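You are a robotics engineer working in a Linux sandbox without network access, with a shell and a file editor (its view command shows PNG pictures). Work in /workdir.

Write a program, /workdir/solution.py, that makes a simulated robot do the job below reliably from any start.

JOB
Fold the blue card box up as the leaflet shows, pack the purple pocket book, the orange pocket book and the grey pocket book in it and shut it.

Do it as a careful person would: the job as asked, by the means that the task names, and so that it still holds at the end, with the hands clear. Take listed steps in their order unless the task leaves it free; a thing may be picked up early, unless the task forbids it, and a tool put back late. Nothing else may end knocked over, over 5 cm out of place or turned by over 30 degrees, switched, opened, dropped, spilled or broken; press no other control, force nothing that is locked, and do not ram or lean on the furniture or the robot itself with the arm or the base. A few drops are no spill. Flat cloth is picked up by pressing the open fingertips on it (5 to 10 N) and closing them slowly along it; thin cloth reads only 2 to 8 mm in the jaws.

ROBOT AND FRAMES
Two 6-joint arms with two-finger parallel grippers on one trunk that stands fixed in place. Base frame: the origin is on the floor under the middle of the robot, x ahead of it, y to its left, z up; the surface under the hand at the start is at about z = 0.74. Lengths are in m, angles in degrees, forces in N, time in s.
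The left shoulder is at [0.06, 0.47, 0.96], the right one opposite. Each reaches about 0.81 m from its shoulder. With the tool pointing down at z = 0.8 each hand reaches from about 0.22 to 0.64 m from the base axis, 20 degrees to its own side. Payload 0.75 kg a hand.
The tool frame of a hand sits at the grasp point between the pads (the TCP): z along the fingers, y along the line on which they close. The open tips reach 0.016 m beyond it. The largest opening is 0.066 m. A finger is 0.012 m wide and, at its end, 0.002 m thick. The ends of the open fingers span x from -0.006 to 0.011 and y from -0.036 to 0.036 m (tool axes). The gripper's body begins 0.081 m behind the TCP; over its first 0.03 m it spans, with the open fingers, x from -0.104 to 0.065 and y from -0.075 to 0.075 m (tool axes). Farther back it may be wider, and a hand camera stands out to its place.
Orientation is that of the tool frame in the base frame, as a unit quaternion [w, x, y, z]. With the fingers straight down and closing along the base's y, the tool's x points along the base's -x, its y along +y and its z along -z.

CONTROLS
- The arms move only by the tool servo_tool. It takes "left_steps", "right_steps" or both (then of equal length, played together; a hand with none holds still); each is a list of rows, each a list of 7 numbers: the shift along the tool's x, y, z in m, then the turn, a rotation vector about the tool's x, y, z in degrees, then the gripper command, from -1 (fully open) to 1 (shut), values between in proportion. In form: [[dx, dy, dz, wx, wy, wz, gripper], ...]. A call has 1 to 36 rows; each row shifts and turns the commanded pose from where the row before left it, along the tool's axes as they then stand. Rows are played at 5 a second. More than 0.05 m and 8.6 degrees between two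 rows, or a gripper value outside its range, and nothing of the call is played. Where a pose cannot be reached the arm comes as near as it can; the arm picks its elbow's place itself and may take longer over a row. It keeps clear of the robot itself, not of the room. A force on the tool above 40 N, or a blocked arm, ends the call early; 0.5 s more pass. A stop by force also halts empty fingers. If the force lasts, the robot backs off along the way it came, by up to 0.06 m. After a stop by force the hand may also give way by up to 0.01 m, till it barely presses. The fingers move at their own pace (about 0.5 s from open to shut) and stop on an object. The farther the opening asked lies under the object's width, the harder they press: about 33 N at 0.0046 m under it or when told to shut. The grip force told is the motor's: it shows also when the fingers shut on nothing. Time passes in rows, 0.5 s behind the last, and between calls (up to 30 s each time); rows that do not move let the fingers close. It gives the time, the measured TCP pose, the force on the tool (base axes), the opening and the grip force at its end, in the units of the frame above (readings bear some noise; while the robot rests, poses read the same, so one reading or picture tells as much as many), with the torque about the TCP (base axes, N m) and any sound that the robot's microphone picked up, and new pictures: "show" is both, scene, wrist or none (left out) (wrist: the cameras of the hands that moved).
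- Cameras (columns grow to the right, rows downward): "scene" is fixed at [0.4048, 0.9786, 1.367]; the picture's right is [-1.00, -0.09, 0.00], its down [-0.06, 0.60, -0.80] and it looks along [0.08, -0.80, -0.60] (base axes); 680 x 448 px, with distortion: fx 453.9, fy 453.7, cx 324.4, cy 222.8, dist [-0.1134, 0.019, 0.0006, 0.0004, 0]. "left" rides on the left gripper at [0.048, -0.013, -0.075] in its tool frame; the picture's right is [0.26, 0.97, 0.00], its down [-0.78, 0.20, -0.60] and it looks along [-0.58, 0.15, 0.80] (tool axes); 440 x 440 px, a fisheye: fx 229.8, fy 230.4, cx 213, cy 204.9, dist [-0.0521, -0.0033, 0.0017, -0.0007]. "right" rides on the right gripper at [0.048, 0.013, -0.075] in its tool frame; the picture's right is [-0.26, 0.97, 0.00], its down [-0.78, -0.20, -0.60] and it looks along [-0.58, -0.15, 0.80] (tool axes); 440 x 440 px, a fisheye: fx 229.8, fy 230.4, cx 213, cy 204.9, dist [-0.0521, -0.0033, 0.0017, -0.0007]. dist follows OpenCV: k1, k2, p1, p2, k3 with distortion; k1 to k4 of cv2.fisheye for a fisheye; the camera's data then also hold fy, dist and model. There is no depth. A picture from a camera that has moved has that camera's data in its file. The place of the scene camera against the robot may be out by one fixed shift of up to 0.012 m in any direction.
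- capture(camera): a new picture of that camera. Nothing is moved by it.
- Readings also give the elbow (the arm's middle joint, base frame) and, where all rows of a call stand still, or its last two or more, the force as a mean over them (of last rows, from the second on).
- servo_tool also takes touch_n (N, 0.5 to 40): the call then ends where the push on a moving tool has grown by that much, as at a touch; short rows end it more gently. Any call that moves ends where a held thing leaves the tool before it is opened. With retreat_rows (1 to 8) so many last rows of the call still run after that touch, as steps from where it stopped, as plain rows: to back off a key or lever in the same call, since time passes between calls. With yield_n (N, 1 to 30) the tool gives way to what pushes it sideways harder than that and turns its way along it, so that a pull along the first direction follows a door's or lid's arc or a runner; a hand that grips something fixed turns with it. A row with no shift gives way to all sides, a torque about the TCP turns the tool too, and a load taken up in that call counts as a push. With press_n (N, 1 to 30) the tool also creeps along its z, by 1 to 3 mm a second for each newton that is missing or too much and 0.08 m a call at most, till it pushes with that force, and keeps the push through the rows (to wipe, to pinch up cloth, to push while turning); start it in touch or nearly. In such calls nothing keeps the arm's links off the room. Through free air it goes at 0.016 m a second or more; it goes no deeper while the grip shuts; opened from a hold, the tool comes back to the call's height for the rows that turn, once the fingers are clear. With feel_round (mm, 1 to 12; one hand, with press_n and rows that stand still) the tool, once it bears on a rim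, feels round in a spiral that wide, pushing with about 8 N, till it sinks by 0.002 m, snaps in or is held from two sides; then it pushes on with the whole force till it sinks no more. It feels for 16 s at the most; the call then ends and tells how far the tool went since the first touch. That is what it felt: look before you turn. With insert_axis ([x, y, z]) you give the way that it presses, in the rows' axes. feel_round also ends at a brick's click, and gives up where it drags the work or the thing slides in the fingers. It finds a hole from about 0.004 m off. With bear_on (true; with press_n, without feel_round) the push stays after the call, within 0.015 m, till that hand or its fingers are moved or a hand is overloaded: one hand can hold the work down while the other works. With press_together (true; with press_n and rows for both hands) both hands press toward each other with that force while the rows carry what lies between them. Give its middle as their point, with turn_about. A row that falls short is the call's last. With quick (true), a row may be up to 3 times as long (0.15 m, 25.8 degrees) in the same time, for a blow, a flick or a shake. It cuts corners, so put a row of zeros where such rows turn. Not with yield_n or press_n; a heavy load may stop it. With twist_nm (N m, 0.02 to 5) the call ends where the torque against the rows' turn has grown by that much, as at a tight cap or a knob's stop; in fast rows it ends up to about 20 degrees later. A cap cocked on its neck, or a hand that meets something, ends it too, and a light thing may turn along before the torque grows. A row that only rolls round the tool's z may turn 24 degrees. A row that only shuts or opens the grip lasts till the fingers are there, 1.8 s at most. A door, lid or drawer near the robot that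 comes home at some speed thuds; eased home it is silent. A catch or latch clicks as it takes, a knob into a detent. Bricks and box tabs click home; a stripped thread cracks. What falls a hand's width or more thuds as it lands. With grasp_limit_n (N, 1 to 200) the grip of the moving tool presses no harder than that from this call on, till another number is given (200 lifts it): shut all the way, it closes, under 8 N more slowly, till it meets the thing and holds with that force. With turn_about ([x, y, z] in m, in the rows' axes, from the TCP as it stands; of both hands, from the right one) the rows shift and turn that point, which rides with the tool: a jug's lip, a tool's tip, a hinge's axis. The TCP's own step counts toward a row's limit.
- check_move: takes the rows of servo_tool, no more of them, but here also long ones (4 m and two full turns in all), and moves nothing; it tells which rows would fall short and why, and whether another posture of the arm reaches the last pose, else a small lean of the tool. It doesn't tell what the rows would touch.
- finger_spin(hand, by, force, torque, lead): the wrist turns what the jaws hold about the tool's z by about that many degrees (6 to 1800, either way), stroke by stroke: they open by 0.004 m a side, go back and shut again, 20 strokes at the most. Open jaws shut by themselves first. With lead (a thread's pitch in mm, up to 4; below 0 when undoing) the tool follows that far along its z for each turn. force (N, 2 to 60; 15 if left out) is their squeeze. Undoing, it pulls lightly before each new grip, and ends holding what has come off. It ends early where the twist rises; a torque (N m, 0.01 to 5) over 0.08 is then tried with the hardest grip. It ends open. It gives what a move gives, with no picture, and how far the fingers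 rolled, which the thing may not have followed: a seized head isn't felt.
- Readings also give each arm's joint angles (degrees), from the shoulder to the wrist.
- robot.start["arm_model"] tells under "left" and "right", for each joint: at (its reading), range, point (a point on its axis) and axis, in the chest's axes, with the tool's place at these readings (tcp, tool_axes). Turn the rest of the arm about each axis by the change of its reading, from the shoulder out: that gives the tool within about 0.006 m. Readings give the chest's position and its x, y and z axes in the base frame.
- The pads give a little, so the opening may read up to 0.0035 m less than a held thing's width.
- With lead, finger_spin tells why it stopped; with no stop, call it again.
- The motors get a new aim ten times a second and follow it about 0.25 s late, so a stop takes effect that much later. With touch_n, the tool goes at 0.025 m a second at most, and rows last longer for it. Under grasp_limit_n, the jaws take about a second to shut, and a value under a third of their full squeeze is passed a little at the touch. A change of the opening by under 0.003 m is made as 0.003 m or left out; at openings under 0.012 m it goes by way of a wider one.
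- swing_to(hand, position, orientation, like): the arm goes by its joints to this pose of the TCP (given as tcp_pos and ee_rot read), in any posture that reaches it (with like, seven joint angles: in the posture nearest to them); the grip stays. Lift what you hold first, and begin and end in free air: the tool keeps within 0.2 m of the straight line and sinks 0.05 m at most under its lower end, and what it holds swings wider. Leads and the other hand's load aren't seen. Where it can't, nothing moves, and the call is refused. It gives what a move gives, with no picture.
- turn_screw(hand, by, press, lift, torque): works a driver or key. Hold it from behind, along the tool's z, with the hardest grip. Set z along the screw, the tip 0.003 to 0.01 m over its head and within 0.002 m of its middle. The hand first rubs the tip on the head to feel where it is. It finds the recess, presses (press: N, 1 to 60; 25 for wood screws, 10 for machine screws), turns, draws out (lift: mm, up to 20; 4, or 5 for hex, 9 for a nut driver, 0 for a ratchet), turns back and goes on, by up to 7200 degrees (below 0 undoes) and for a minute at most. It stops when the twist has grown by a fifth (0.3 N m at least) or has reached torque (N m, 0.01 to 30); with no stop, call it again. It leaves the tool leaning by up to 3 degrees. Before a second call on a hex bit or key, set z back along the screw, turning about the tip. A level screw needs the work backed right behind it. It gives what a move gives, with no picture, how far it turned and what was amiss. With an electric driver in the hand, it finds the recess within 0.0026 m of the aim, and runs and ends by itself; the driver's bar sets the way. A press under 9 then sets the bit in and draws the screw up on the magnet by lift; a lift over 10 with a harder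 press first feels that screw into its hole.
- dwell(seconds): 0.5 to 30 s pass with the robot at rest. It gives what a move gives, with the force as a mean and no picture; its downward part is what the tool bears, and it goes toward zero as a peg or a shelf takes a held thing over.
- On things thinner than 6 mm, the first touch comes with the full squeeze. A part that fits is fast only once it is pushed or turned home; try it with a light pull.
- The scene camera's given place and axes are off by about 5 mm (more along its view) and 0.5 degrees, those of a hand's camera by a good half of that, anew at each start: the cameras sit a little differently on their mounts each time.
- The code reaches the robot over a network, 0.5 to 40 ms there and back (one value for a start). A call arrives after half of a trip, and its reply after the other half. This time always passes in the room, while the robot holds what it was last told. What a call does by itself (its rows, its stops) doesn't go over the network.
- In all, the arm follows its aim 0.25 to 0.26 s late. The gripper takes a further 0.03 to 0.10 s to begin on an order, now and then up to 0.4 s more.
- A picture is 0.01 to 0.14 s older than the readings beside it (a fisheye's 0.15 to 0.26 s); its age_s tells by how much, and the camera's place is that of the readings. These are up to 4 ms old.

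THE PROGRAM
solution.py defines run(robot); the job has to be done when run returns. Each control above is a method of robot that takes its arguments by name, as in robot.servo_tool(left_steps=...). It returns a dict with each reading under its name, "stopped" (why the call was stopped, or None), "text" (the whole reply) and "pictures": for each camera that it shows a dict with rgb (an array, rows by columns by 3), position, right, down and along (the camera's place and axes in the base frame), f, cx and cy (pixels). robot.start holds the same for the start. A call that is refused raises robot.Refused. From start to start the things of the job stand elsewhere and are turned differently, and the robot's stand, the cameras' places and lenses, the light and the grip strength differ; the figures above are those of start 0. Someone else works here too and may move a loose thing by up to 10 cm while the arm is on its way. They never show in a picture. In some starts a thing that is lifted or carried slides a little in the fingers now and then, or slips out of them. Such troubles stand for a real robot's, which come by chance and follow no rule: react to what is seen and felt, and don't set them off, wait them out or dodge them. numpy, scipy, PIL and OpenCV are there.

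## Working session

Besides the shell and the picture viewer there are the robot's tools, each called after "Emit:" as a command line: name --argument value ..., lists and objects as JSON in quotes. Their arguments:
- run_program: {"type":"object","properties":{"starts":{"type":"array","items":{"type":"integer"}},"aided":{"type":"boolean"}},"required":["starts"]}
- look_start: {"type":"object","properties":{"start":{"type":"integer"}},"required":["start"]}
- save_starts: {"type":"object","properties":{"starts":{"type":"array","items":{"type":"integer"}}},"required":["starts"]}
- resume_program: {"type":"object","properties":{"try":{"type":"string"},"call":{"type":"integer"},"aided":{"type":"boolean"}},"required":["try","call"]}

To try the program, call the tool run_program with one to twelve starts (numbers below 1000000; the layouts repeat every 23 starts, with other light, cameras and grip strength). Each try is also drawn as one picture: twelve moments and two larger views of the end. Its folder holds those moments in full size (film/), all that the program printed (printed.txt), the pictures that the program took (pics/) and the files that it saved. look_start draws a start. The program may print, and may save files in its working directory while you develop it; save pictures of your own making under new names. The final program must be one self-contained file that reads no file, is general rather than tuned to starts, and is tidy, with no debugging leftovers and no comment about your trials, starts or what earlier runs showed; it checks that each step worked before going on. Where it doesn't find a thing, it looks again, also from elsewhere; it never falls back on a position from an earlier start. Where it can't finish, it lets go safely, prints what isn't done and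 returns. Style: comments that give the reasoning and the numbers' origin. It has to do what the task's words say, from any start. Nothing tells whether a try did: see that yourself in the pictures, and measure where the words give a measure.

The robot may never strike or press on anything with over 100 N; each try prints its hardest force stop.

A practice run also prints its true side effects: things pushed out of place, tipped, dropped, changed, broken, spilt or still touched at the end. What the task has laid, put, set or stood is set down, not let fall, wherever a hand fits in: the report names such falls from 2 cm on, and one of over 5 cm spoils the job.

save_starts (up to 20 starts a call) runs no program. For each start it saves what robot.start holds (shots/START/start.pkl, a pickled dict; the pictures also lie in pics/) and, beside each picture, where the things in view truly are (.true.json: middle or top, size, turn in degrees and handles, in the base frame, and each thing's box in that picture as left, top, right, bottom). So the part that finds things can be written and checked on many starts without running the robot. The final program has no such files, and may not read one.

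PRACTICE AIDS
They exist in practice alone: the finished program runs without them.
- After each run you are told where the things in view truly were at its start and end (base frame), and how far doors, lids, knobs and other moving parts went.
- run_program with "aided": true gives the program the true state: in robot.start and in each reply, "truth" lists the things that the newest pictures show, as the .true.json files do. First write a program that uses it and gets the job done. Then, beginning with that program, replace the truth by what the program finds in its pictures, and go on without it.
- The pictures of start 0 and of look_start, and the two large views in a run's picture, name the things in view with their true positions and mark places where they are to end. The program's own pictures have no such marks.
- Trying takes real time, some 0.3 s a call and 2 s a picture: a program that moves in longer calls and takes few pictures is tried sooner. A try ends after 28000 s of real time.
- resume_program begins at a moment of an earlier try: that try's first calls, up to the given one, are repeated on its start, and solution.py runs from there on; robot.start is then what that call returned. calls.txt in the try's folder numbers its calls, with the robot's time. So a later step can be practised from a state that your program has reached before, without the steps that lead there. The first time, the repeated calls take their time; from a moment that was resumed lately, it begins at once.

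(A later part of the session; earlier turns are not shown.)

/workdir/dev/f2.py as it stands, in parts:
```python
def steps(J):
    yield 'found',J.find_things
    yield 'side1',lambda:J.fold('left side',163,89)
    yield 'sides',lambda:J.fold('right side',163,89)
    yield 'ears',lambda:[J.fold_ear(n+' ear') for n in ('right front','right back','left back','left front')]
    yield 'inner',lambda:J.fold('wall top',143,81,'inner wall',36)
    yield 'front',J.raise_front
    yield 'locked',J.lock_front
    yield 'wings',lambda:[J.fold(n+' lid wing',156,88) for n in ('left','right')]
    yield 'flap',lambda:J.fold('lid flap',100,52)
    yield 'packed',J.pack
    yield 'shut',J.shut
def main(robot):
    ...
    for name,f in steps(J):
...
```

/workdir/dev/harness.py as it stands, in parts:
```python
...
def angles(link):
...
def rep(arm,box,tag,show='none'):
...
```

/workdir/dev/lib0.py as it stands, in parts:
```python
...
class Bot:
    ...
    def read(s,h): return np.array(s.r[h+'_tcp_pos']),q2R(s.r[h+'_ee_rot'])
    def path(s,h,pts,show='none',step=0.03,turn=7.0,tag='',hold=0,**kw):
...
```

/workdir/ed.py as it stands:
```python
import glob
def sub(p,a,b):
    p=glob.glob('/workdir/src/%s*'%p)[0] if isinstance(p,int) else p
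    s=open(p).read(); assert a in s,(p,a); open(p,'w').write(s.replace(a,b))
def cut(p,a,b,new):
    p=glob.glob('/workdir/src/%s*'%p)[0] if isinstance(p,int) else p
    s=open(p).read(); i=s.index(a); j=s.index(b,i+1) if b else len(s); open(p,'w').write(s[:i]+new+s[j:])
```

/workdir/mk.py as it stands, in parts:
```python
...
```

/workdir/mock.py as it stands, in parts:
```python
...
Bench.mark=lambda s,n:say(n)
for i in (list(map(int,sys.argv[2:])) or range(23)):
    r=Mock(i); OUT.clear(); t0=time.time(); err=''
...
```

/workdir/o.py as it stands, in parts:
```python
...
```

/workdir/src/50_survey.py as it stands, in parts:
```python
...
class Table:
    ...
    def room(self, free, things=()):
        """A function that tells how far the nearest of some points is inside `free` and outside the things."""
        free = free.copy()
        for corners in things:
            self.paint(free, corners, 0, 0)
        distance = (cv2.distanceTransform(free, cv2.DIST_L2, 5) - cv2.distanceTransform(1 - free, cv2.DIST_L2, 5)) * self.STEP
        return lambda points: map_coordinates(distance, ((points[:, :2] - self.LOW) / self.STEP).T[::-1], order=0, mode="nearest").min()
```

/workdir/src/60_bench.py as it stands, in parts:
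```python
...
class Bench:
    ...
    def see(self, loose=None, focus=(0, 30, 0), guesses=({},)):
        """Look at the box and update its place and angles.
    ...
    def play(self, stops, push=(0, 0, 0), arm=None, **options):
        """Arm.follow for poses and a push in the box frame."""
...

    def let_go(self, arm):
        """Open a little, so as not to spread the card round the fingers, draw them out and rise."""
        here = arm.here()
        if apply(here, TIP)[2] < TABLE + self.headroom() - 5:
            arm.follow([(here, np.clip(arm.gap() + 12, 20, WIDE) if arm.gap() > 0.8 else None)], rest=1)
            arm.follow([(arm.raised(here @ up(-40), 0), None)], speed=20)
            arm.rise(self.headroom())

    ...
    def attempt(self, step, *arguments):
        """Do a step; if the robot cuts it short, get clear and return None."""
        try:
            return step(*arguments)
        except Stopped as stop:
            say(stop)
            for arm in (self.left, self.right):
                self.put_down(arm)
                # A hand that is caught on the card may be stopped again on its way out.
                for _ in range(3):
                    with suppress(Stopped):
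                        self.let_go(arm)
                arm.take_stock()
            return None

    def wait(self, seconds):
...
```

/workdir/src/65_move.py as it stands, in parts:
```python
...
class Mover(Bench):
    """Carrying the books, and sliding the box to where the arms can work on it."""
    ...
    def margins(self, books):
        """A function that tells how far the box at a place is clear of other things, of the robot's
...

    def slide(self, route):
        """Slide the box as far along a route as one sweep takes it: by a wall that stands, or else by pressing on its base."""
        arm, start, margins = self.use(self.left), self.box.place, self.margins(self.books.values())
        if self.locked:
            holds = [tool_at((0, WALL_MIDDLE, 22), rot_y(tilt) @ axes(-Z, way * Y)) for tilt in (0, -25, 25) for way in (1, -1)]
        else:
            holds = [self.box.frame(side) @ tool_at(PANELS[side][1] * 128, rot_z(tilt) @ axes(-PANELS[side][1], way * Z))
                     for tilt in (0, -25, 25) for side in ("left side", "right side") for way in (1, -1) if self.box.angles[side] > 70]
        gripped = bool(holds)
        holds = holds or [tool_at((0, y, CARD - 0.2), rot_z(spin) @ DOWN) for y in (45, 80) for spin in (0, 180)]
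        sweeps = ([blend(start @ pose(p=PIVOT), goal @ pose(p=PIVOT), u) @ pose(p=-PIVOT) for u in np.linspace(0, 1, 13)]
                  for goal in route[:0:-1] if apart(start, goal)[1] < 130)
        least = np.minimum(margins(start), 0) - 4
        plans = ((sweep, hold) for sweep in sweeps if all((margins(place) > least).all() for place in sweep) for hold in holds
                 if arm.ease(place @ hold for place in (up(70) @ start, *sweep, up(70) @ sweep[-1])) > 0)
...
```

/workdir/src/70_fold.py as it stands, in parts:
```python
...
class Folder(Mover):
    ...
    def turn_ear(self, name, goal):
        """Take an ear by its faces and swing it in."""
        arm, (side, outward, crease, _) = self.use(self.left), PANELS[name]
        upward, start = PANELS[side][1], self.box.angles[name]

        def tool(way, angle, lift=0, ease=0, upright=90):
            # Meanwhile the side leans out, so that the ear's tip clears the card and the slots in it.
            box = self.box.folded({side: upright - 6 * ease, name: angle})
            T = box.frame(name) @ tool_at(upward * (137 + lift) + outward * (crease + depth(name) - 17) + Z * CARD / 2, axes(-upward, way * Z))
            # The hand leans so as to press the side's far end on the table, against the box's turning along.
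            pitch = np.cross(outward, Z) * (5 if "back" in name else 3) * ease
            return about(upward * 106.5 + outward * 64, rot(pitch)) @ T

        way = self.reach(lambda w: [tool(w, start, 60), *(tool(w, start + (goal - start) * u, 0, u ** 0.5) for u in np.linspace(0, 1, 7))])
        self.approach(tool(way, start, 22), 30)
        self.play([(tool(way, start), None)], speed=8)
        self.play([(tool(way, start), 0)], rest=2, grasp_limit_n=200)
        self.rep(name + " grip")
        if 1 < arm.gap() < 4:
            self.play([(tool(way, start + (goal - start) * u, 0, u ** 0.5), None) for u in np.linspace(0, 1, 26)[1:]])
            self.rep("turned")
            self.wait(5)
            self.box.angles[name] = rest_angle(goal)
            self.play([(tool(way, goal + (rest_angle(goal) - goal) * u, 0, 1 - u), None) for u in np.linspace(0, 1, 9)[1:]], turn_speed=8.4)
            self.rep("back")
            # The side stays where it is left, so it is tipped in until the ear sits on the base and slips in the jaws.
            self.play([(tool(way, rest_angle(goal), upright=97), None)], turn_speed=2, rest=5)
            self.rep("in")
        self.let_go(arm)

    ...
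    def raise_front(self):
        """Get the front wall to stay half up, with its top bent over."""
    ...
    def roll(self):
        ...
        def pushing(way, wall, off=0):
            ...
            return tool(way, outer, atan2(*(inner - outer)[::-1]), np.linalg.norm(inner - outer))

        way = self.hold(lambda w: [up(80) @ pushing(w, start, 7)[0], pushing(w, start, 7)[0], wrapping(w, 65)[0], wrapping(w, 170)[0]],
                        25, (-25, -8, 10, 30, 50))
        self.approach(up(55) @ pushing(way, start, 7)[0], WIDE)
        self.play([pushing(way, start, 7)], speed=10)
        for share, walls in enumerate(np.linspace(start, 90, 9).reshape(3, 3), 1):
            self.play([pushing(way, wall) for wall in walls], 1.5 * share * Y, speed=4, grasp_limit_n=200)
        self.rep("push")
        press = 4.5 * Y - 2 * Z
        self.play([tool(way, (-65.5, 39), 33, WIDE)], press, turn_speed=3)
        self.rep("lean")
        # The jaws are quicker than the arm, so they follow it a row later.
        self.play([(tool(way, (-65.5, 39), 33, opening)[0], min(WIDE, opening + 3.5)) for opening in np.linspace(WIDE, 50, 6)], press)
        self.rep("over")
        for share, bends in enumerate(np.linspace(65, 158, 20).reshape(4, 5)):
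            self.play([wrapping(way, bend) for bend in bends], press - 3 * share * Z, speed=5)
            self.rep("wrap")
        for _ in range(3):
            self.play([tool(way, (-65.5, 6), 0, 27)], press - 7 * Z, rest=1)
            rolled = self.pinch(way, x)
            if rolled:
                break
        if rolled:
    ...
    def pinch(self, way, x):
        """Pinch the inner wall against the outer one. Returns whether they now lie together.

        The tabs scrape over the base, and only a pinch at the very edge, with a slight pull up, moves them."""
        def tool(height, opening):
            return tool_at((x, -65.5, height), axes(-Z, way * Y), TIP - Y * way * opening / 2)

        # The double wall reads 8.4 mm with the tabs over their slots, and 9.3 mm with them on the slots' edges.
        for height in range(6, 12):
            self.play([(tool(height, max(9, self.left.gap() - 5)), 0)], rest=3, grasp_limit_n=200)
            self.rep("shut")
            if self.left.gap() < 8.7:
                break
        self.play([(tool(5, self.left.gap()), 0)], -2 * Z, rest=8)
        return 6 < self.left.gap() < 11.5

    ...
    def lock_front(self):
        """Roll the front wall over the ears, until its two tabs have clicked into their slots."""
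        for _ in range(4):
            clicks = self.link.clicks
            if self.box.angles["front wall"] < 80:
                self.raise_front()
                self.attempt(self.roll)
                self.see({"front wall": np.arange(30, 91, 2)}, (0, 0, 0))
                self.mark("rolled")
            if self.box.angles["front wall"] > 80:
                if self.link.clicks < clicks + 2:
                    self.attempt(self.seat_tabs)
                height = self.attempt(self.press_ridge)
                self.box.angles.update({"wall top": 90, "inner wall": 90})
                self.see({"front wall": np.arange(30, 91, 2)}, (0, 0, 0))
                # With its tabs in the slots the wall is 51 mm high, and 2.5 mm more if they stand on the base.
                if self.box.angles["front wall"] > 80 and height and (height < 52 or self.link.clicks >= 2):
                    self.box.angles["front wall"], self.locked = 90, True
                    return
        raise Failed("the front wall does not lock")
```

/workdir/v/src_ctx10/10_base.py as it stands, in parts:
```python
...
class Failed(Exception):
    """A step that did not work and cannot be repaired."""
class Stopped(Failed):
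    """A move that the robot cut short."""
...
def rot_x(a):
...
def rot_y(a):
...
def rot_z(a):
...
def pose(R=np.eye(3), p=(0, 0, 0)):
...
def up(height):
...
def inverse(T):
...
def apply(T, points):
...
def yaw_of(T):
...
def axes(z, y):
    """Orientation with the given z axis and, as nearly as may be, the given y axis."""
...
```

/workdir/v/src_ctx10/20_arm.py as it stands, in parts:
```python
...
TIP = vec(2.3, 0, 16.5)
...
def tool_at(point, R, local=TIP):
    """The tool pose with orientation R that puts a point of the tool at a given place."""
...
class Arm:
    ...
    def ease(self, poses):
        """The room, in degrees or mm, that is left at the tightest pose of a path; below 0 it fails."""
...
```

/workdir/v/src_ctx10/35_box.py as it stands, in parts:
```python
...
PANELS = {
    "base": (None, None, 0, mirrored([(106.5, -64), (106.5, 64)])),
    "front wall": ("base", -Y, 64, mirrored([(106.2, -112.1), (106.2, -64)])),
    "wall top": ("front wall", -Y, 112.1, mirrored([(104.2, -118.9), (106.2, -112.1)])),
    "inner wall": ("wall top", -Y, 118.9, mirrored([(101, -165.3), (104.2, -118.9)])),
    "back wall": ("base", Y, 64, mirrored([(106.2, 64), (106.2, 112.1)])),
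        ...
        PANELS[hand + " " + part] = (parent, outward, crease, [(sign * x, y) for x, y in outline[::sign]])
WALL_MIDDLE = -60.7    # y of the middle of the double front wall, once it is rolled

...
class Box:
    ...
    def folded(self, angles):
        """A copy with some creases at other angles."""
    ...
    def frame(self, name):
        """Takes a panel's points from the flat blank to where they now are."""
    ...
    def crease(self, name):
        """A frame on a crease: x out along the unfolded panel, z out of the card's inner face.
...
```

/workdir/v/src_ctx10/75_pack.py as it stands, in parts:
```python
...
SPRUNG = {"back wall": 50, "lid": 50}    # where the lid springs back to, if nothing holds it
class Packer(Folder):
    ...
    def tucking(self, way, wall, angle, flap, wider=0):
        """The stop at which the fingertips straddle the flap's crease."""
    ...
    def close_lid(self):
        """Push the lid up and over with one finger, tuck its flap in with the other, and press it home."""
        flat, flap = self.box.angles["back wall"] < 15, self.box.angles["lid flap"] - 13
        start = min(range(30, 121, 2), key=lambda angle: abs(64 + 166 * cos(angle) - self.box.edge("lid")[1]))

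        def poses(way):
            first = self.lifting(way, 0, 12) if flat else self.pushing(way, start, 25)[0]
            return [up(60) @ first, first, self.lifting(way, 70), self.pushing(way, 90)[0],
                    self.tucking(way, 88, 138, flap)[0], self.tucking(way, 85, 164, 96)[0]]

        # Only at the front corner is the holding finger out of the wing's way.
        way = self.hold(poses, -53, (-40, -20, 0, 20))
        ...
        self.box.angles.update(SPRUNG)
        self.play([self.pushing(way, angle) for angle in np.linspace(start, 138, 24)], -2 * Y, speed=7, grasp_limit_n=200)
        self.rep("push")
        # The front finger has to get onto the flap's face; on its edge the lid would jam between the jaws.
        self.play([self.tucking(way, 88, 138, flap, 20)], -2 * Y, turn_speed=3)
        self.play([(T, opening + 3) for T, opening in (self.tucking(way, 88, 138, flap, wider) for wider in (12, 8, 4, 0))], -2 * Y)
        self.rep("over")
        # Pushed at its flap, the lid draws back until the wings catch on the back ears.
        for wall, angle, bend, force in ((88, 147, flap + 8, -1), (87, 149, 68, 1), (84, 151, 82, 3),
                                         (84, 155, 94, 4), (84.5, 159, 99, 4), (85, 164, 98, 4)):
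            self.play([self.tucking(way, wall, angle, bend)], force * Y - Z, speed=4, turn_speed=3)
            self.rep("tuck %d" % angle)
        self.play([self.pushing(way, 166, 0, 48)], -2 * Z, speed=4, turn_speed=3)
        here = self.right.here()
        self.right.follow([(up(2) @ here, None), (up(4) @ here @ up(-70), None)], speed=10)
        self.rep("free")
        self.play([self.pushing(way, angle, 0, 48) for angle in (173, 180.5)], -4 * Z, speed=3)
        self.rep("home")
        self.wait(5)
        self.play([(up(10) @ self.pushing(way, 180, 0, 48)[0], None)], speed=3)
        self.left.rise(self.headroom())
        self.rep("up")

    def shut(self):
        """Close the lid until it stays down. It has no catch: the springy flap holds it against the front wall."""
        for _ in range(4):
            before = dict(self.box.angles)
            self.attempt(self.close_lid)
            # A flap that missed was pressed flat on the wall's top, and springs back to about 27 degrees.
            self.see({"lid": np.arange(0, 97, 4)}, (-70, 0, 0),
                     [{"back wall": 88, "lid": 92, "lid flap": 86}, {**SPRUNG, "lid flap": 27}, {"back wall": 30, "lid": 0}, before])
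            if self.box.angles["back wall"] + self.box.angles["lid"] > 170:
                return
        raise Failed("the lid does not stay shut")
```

Emit:
resume_program --try "080_start11" --call 556 --aided true

```text
start 11: the program ran to its end; ended at 997 s after 4 calls; force stops 0; side effects: book box front is still touched; book box inner is still touched; book box right side is still touched; picture: runs/081_start11/film.png
truly, at the start (base frame, m): blue card box middle [0.353, 0.349, 0.741], turned -107.0 degrees; purple pocket book middle [0.349, 0.001, 0.748], turned -69.0 degrees; blue card box inside top [0.355, 0.348, 0.743], turned -107.0 degrees; orange pocket book middle [0.529, 0.073, 0.748], turned -164.0 degrees; grey pocket book middle [0.424, -0.194, 0.748], turned -90.0 degrees; letter i block middle [0.295, -0.07, 0.752], turned -75.0 degrees; blue card box right side middle [0.316, 0.223, 0.741], turned to 0.0 degrees (shut 90.0, open 0.0); blue card box right back ear middle [0.4, 0.199, 0.741], turned to 0.0 degrees (shut 90.0, open 0.0); blue card box right front ear middle [0.23, 0.249, 0.741], turned to -0.0 degrees (shut 90.0, open 0.0); blue card box front wall middle [0.269, 0.374, 0.741], turned to -0.0 degrees (shut 90.0, open 0.0); blue card box back wall middle [0.438, 0.323, 0.741], turned to -0.0 degrees (shut 90.0, open 0.0); blue card box right lid wing middle [0.486, 0.184, 0.741], turned to 0.0 degrees (shut 90.0, open 0.0); blue card box wall top middle [0.242, 0.382, 0.741], turned to -0.0 degrees (shut 90.0, open 0.0); blue card box inner wall middle [0.217, 0.389, 0.741], turned to -0.0 degrees (shut 90.0, open 0.0); blue card box left side middle [0.391, 0.474, 0.741], turned to 0.0 degrees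 (shut 90.0, open 0.0); blue card box left front ear middle [0.304, 0.499, 0.741], turned to -0.0 degrees (shut 90.0, open 0.0)
truly, at the end (base frame, m): blue card box middle [0.459, 0.171, 0.743], turned -104.0 degrees; purple pocket book middle [0.349, 0.001, 0.748], turned -69.0 degrees; blue card box inside top [0.461, 0.17, 0.745], turned -104.0 degrees; orange pocket book middle [0.505, 0.0, 0.748], turned -179.0 degrees; grey pocket book middle [0.424, -0.194, 0.748], turned -90.0 degrees; blue card box front wall middle [0.397, 0.186, 0.768], turned to 89.9 degrees (shut 90.0, open 0.0); blue card box inner wall middle [0.403, 0.184, 0.77], turned to 109.9 degrees (shut 90.0, open 0.0); blue card box right front ear middle [0.381, 0.111, 0.765], turned to 89.6 degrees (shut 90.0, open 0.0); blue card box right side middle [0.433, 0.068, 0.766], turned to 91.8 degrees (shut 90.0, open 0.0); blue card box wall top middle [0.4, 0.185, 0.793], turned to 70.2 degrees (shut 90.0, open 0.0); blue card box right back ear middle [0.5, 0.079, 0.765], turned to 87.2 degrees (shut 90.0, open 0.0); blue card box left front ear middle [0.419, 0.26, 0.769], turned to 89.6 degrees (shut 90.0, open 0.0); blue card box back wall middle [0.545, 0.149, 0.744], turned to 0.2 degrees (shut 90.0, open 0.0); blue card box left side middle [0.485, 0.273, 0.77], turned to 90.5 degrees (shut 90.0, open 0.0); blue card box right lid wing middle [0.599, 0.012, 0.742], turned to 0.5 degrees (shut 90.0, open 0.0); blue card box left back ear middle [0.539, 0.232, 0.769], turned to 87.6 degrees (shut 90.0, open 0.0)
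truly, parts that move: blue card box right side turns from 90 (shut) to 0 (open) degrees: 0 at the start, 0 to 159.1 on the way, 91.8 at the end; blue card box right back ear turns from 90 (shut) to 0 (open) degrees: 0 at the start, -72.7 to 150.5 on the way, 87.2 at the end; blue card box right front ear turns from 90 (shut) to 0 (open) degrees: -0 at the start, -72.8 to 151.6 on the way, 89.6 at the end; blue card box front wall turns from 90 (shut) to 0 (open) degrees: -0 at the start, -0.1 to 89.9 on the way, 89.9 at the end; blue card box back wall turns from 90 (shut) to 0 (open) degrees: -0 at the start, -0.7 to 1.6 on the way, 0.2 at the end; blue card box right lid wing turns from 90 (shut) to 0 (open) degrees: 0 at the start, 0 to 0.5 on the way, 0.5 at the end; blue card box wall top turns from 90 (shut) to 0 (open) degrees: -0 at the start, -0 to 140.1 on the way, 70.2 at the end; blue card box inner wall turns from 90 (shut) to 0 (open) degrees: -0 at the start, -1.1 to 109.9 on the way, 109.9 at the end
```

```bash
cd /workdir && python3 o.py
```

```text
#557 o[32 -62.8 4.5] [32 -35.2 3.3] o27.6 1.9 F [-3 -7 4] LS=90 RS=92 LFE=90 RFE=90 LBE=88 RBE=87 FW=89 WT=98 IW=59 |[.46 .17] -105 
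#558 shut -3 [32.1 -62.5 4.9] [32 -38.2 3.7] o24.3 26.8 F [4 9 -7] WT=94 IW=66 |[.46 .17] -104 
#559 shut -1 [31.9 -63 5.4] [31.8 -44.7 5.1] o18.3 23.3 F [5 12 -9] WT=79 IW=89 |[.459 .171 .743] -104 tilt 1
#560 shut 1 [31.8 -62.6 5.7] [31.8 -54.2 5.9] o8.4 20.5 F [4 10 -7] FW=90 WT=70 IW=110 
```

```bash
cd /workdir && cat > /tmp/e.py <<'E'
import sys; sys.path.insert(0,'/workdir')
from ed import *
sub(70,'''        self.rep("push")
''','''        self.rep("push")
        if self.fingertips()[2] > 42.5:
            raise Stopped("the finger rode up on the front wall")
''')
sub(70,'np.linspace(65, 158, 20)','np.linspace(65, 152, 20)')
sub(70,'''        for _ in range(3):
            self.play([tool(way, (-65.5, 6), 0, 27)], press - 7 * Z, rest=1)
''','''        for _ in range(4):
            # At this opening the inner fingertip passes the inner wall's edge and comes down on the base.
            self.play([tool(way, (-65.5, 4.5), -3, 31.5)], press - 7 * Z, rest=1)
''')
cut(70,'        The tabs scrape over the base','        return 6 < self','''        The tabs scrape over the base with about all the force that the jaws have. Rocking the hand
        makes the inner finger lift them a little."""
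        def tool(height, lean, opening):
            return tool_at((x, -65.5, height), rot_x(lean) @ axes(-Z, way * Y), TIP - Y * way * opening / 2)

        # The double wall reads 8.4 mm with the tabs over their slots, and 9.3 mm with them on the slots' edges.
        for n in range(6):
            gap = self.left.gap()
            T = tool(5.5, 2 * n - 3, gap - 5) if gap > 15 else tool(6 + n, 0, 9)
            self.play([(T, 0)], rest=3, grasp_limit_n=200)
            self.rep("shut")
            if self.left.gap() < 8.7:
                break
        self.play([(tool(5, 0, self.left.gap()), 0)], -2 * Z, rest=8)
''')
sub(70,'''        for _ in range(4):
            clicks = self.link.clicks
            if self.box.angles["front wall"] < 80:
                self.raise_front()
''','''        for attempt in range(4):
            clicks = self.link.clicks
            if self.box.angles["front wall"] < 80:
                self.raise_front()
                # A roll that fails leaves the sides leaning out, and then the wall would lever the ears inwards.
                for side in SIDES if attempt else ():
                    with suppress(Failed):
                        self.attempt(self.slide, [self.box.place] * 2, [side])
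''')
sub(70,'''                self.see({"front wall": np.arange(30, 91, 2)}, (0, 0, 0))
                self.mark("rolled")''','''                self.see({"front wall": np.arange(0, 91, 2)}, (0, 0, 0))
                self.mark("rolled")''')
sub(65,'def slide(self, route):','def slide(self, route, sides=SIDES):')
cut(65,'            holds = [self.box.frame(side)','        gripped','''            # A side stays where it is left, so it is held leaning a little inwards.
            holds = [self.box.folded({side: 95}).frame(side) @ tool_at(PANELS[side][1] * 128, rot_z(tilt) @ axes(-PANELS[side][1], way * Z))
                     for tilt in (0, -25, 25) for side in sides for way in (1, -1) if self.box.angles[side] > 70]
''')
sub(35,'WALL_MIDDLE =','SIDES = ("left side", "right side")\nWALL_MIDDLE =')
sub(60,'    def let_go(','''    def fingertips(self, side=0):
        """Where the left hand's fingertips are in the box frame: their middle, or the one on a side."""
        return apply(inverse(self.box.place) @ self.left.pose(), TIP + Y * side * self.left.gap() / 2)

    def let_go(''')
cut(75,'        for wall, angle, bend, force in','        self.play([self.pushing(way, 166','''        for wall, angle, bend, force in ((88, 147, flap + 8, -1), (87, 149, 68, 2), (84, 151, 82, 5)):
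            self.play([self.tucking(way, wall, angle, bend)], force * Y - Z, speed=4, turn_speed=3)
            self.rep("tuck %d" % angle)
        # Bent this far, the flap's edge passes 8 mm inside the front wall, if the front finger's lag is made up.
        lag = 0
        for wall, angle, bend in ((84, 152, 96), (84, 154, 105), (84, 156, 105), (84.5, 160, 104), (85, 164, 101)):
            T, opening = self.tucking(way, wall, angle, bend)
            self.play([(pose(p=lag * Y) @ T, opening)], 6 * Y - Z, speed=4, turn_speed=3)
            lag = np.clip(lag + 0.7 * (apply(T, TIP - Y * way * opening / 2) - self.fingertips(-way))[1], -3, 7)
            self.rep("tuck %d %.1f" % (angle, lag))
''')
sub(75,'''        self.wait(5)
        self.play([(up(10)''','''        self.wait(5)
        home = self.fingertips()[2] < 56
        self.play([(up(10)''')
sub(75,'''        self.rep("up")
''','''        self.rep("up")
        return home
''')
sub(75,'''tuck its flap in with the other, and press it home."""''','''tuck its flap in with the other, and press it home.

        Returns whether it went all the way down."""''')
sub(75,'self.box.angles["lid flap"] - 13','min(self.box.angles["lid flap"] - 13, 45)')
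cut(75,'            self.attempt(self.close_lid)',None,'''            home = self.attempt(self.close_lid)
            # A flap that missed either sticks on the wall's edge, or was pressed flat and springs back to 27 degrees.
            guesses = [{"back wall": 88, "lid": 92, "lid flap": 86}, {"back wall": 86, "lid": 76, "lid flap": 90},
                       {**SPRUNG, "lid flap": 27}, {"back wall": 30, "lid": 0}, before]
            # A lid that is ajar shows only from the side.
            self.see({"lid": np.arange(0, 97, 4)}, (-170, 0, 0), guesses)
            if home and self.box.angles["back wall"] + self.box.angles["lid"] > 172:
                return
        raise Failed("the lid does not stay shut")
''')
E
python3 /tmp/e.py; python3 mock.py dev/f2.py 2>&1 | cut -c1-200
```

```text
<string>:983: RuntimeWarning: overflow encountered in multiply
0 1147s c10 rig rig lef lef ear cal cal >386,208,-99 loc >311,238,-99 win fla cal cal cal cal pac >342,208,-77 shu 
1 1128s c4 rig >429,359,-121 rig >418,322,-92 lef lef ear >359,272,-99 loc win fla cal cal car cal cal cal pac >345,228,-76 shu 
2 1049s c4 rig rig lef lef ear >397,199,-97 loc >307,229,-97 win fla cal car cal cal pac >337,209,-82 shu 
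3 1072s c4 rig rig lef lef ear >381,220,-97 loc >321,250,-97 win fla cal cal car cal pac >338,236,-75 shu 
4 1171s c5 rig rig lef lef ear >390,139,-59 >364,176,-89 loc >319,176,-89 >319,221,-89 win fla cal cal car cal car cal pac >335,227,-82 shu 
5 1152s c7 rig rig >377,385,-86 lef lef ear >411,366,-71 cal >378,225,-102 loc >318,255,-102 win fla cal cal car cal pac >333,225,-79 shu 
6 1065s c5 rig >381,384,-58 rig lef >402,376,-50 lef ear >372,276,-103 loc win >373,252,-73 fla cal cal cal cal pac shu 
7 1136s c4 rig rig lef lef ear >393,147,-62 >369,185,-92 loc >309,215,-92 win fla car cal car cal cal pac >329,186,-70 shu 
8 1146s c4 >470,152,66 >438,113,44 >458,161,74 rig rig lef >422,132,28 lef ear >375,123,-9 >332,71,-47 loc >356,39,-24 >375,3,-9 win fla car car car pac >332,26,-47 shu 
9 1119s c4 rig rig lef lef ear >392,207,-100 loc >317,207,-100 win fla cal car cal car cal pac >332,192,-78 shu 
10 1186s c8 >534,334,96 rig rig lef >523,317,58 lef ear >488,341,35 cal >369,210,-92 loc >309,225,-92 win fla cal car cal cal cal pac >341,205,-77 shu 
11 1189s c6 >366,339,-100 rig >369,301,-70 rig lef lef ear >394,284,-55 cal >365,195,-92 loc >320,225,-92 win fla cal cal cal car cal pac >337,205,-77 shu 
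12 655s c2 rig rig lef lef ear >379,107,-52 >364,128,-82 loc >319,143,-82 FAILED the box is out of reach <lambda>/fold/attempt/stroke/reach/attempt/slide
13 1121s c6 rig rig lef lef ear cal >388,214,-97 loc >343,289,-97 win fla cal cal car cal pac >375,245,-75 shu 
14 1137s c5 rig rig lef >441,275,51 lef ear >433,257,28 >358,237,-69 >353,206,-92 loc >308,206,-92 win fla cal car cal car cal pac >328,177,-69 shu 
15 1094s c4 rig rig lef lef ear >407,317,-68 >372,236,-98 loc >327,266,-98 win fla car cal cal cal cal pac >344,236,-76 shu 
16 1173s c5 rig rig lef >432,289,-63 lef ear >365,277,-101 loc cal car win >368,238,-71 fla cal car cal car cal pac shu 
17 1098s c4 rig >423,416,-113 rig >417,377,-84 lef lef ear >405,256,-106 loc >360,316,-106 win >359,278,-76 fla cal car cal cal pac >344,233,-76 shu 
18 1142s c4 rig >420,313,-130 rig >403,277,-100 lef lef ear >403,202,-100 loc >313,247,-100 win fla cal cal cal cal cal pac >344,218,-78 shu 
19 1203s c4 >369,153,-78 rig >369,198,-78 rig lef lef ear >396,171,-56 >369,227,-101 loc >323,207,-86 win fla car cal car cal car cal pac >327,188,-71 shu 
20 1087s c4 rig >418,252,-69 rig lef lef ear >353,221,-91 loc >308,236,-91 win fla cal cal cal car cal pac >340,216,-76 shu 
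21 1115s c7 rig rig lef >463,368,137 lef ear cal >369,255,-103 loc >339,285,-103 win >338,256,-81 fla cal cal car cal pac >338,241,-81 shu 
22 1160s c5 rig rig lef >398,175,-78 lef ear >398,205,-101 loc >308,205,-101 win fla cal cal cal cal car cal pac >326,166,-71 shu 
```

```bash
cd /workdir && cat > /tmp/e.py <<'E'
import sys; sys.path.insert(0,'/workdir')
from ed import *
sub(50,"(cv2.distanceTransform(free, cv2.DIST_L2, 5) - cv2.distanceTransform(1 - free, cv2.DIST_L2, 5)) * self.STEP","np.clip(cv2.distanceTransform(free, cv2.DIST_L2, 5) - cv2.distanceTransform(1 - free, cv2.DIST_L2, 5), -99, 99) * self.STEP")
E
python3 /tmp/e.py; cat > /tmp/a.py <<'E'
import sys; sys.argv=['','dev/f2.py','12']
s=open('mock.py').read().replace("for i in (list(map","_s=Mover.slide\ndef sl(self,route,*a):\n    print([(*T[:2,3].round(),round(yaw_of(T))) for T in route],self.margins(self.books.values())(route[0]))\n    for tilt in (0,-25,25): print([[round(self.left.ease([P@tool_at((0, WALL_MIDDLE, 22), rot_y(tilt) @ axes(-Z, way * Y))])) for P in (up(70)@route[0],route[0],route[1],up(70)@route[1])] for way in (1,-1)])\n    return _s(self,route,*a)\nMover.slide=sl\nfor i in (list(map")
exec(s)
E
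python3 /tmp/a.py 2>&1 | sed 's/np.float64//g' | tail -6
```

```text
[[30, 23, 25, 32], [15, 14, 14, 16]]
[((319.0), (143.0), -82), ((304.0), (143.0), -82), ((289.0), (143.0), -82), ((274.0), (143.0), -82), ((259.0), (143.0), -82)] [60.   38.36 69.36 95.62]
[[32, 11, -4, 17], [18, 11, -4, 16]]
[[12, -5, -8, 11], [12, -5, -8, 10]]
[[29, 14, -1, 18], [11, 10, -1, 10]]
12 655s c2 rig rig lef lef ear >379,107,-52 >364,128,-82 loc >319,143,-82 FAILED the box is out of reach <lambda>/fold/attempt/stroke/reach/attempt/sl/slide
```

```bash
cd /workdir && cat > /tmp/e.py <<'E'
import sys; sys.path.insert(0,'/workdir')
from ed import *
cut(65,'        if self.locked:\n            holds','        gripped','''        # A loose side stays where it is left, so it is held leaning a little inwards.
        walls = [pose(rot_z(90), WALL_MIDDLE * Y)] * self.locked + [
            self.box.crease(side) @ pose(rot_y(0 if self.locked else -5)) for side in sides if self.box.angles[side] > 70]
        holds = [wall @ tool_at(22 * Z, rot_x(tilt) @ axes(-Z, way * X)) for tilt in (0, -25, 25) for wall in walls for way in (1, -1)]
''')
E
python3 /tmp/e.py; python3 mock.py dev/f2.py 12 4 8 2>&1 | cut -c1-200; python3 mk.py dev/f2.py
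```

```text
12 1070s c4 rig rig lef lef ear >379,107,-52 >364,128,-82 loc >259,143,-82 win fla car cal car car cal pac >324,124,-67 shu 
4 1111s c4 rig rig lef lef ear >390,139,-59 >364,176,-89 loc >274,176,-89 win fla cal cal car cal car cal pac >325,148,-67 shu 
8 1146s c4 >470,152,66 >438,113,44 >458,161,74 rig rig lef >422,132,28 lef ear >375,123,-9 >332,71,-47 loc >356,39,-24 >375,3,-9 win fla car car car pac >326,33,-54 shu 
```

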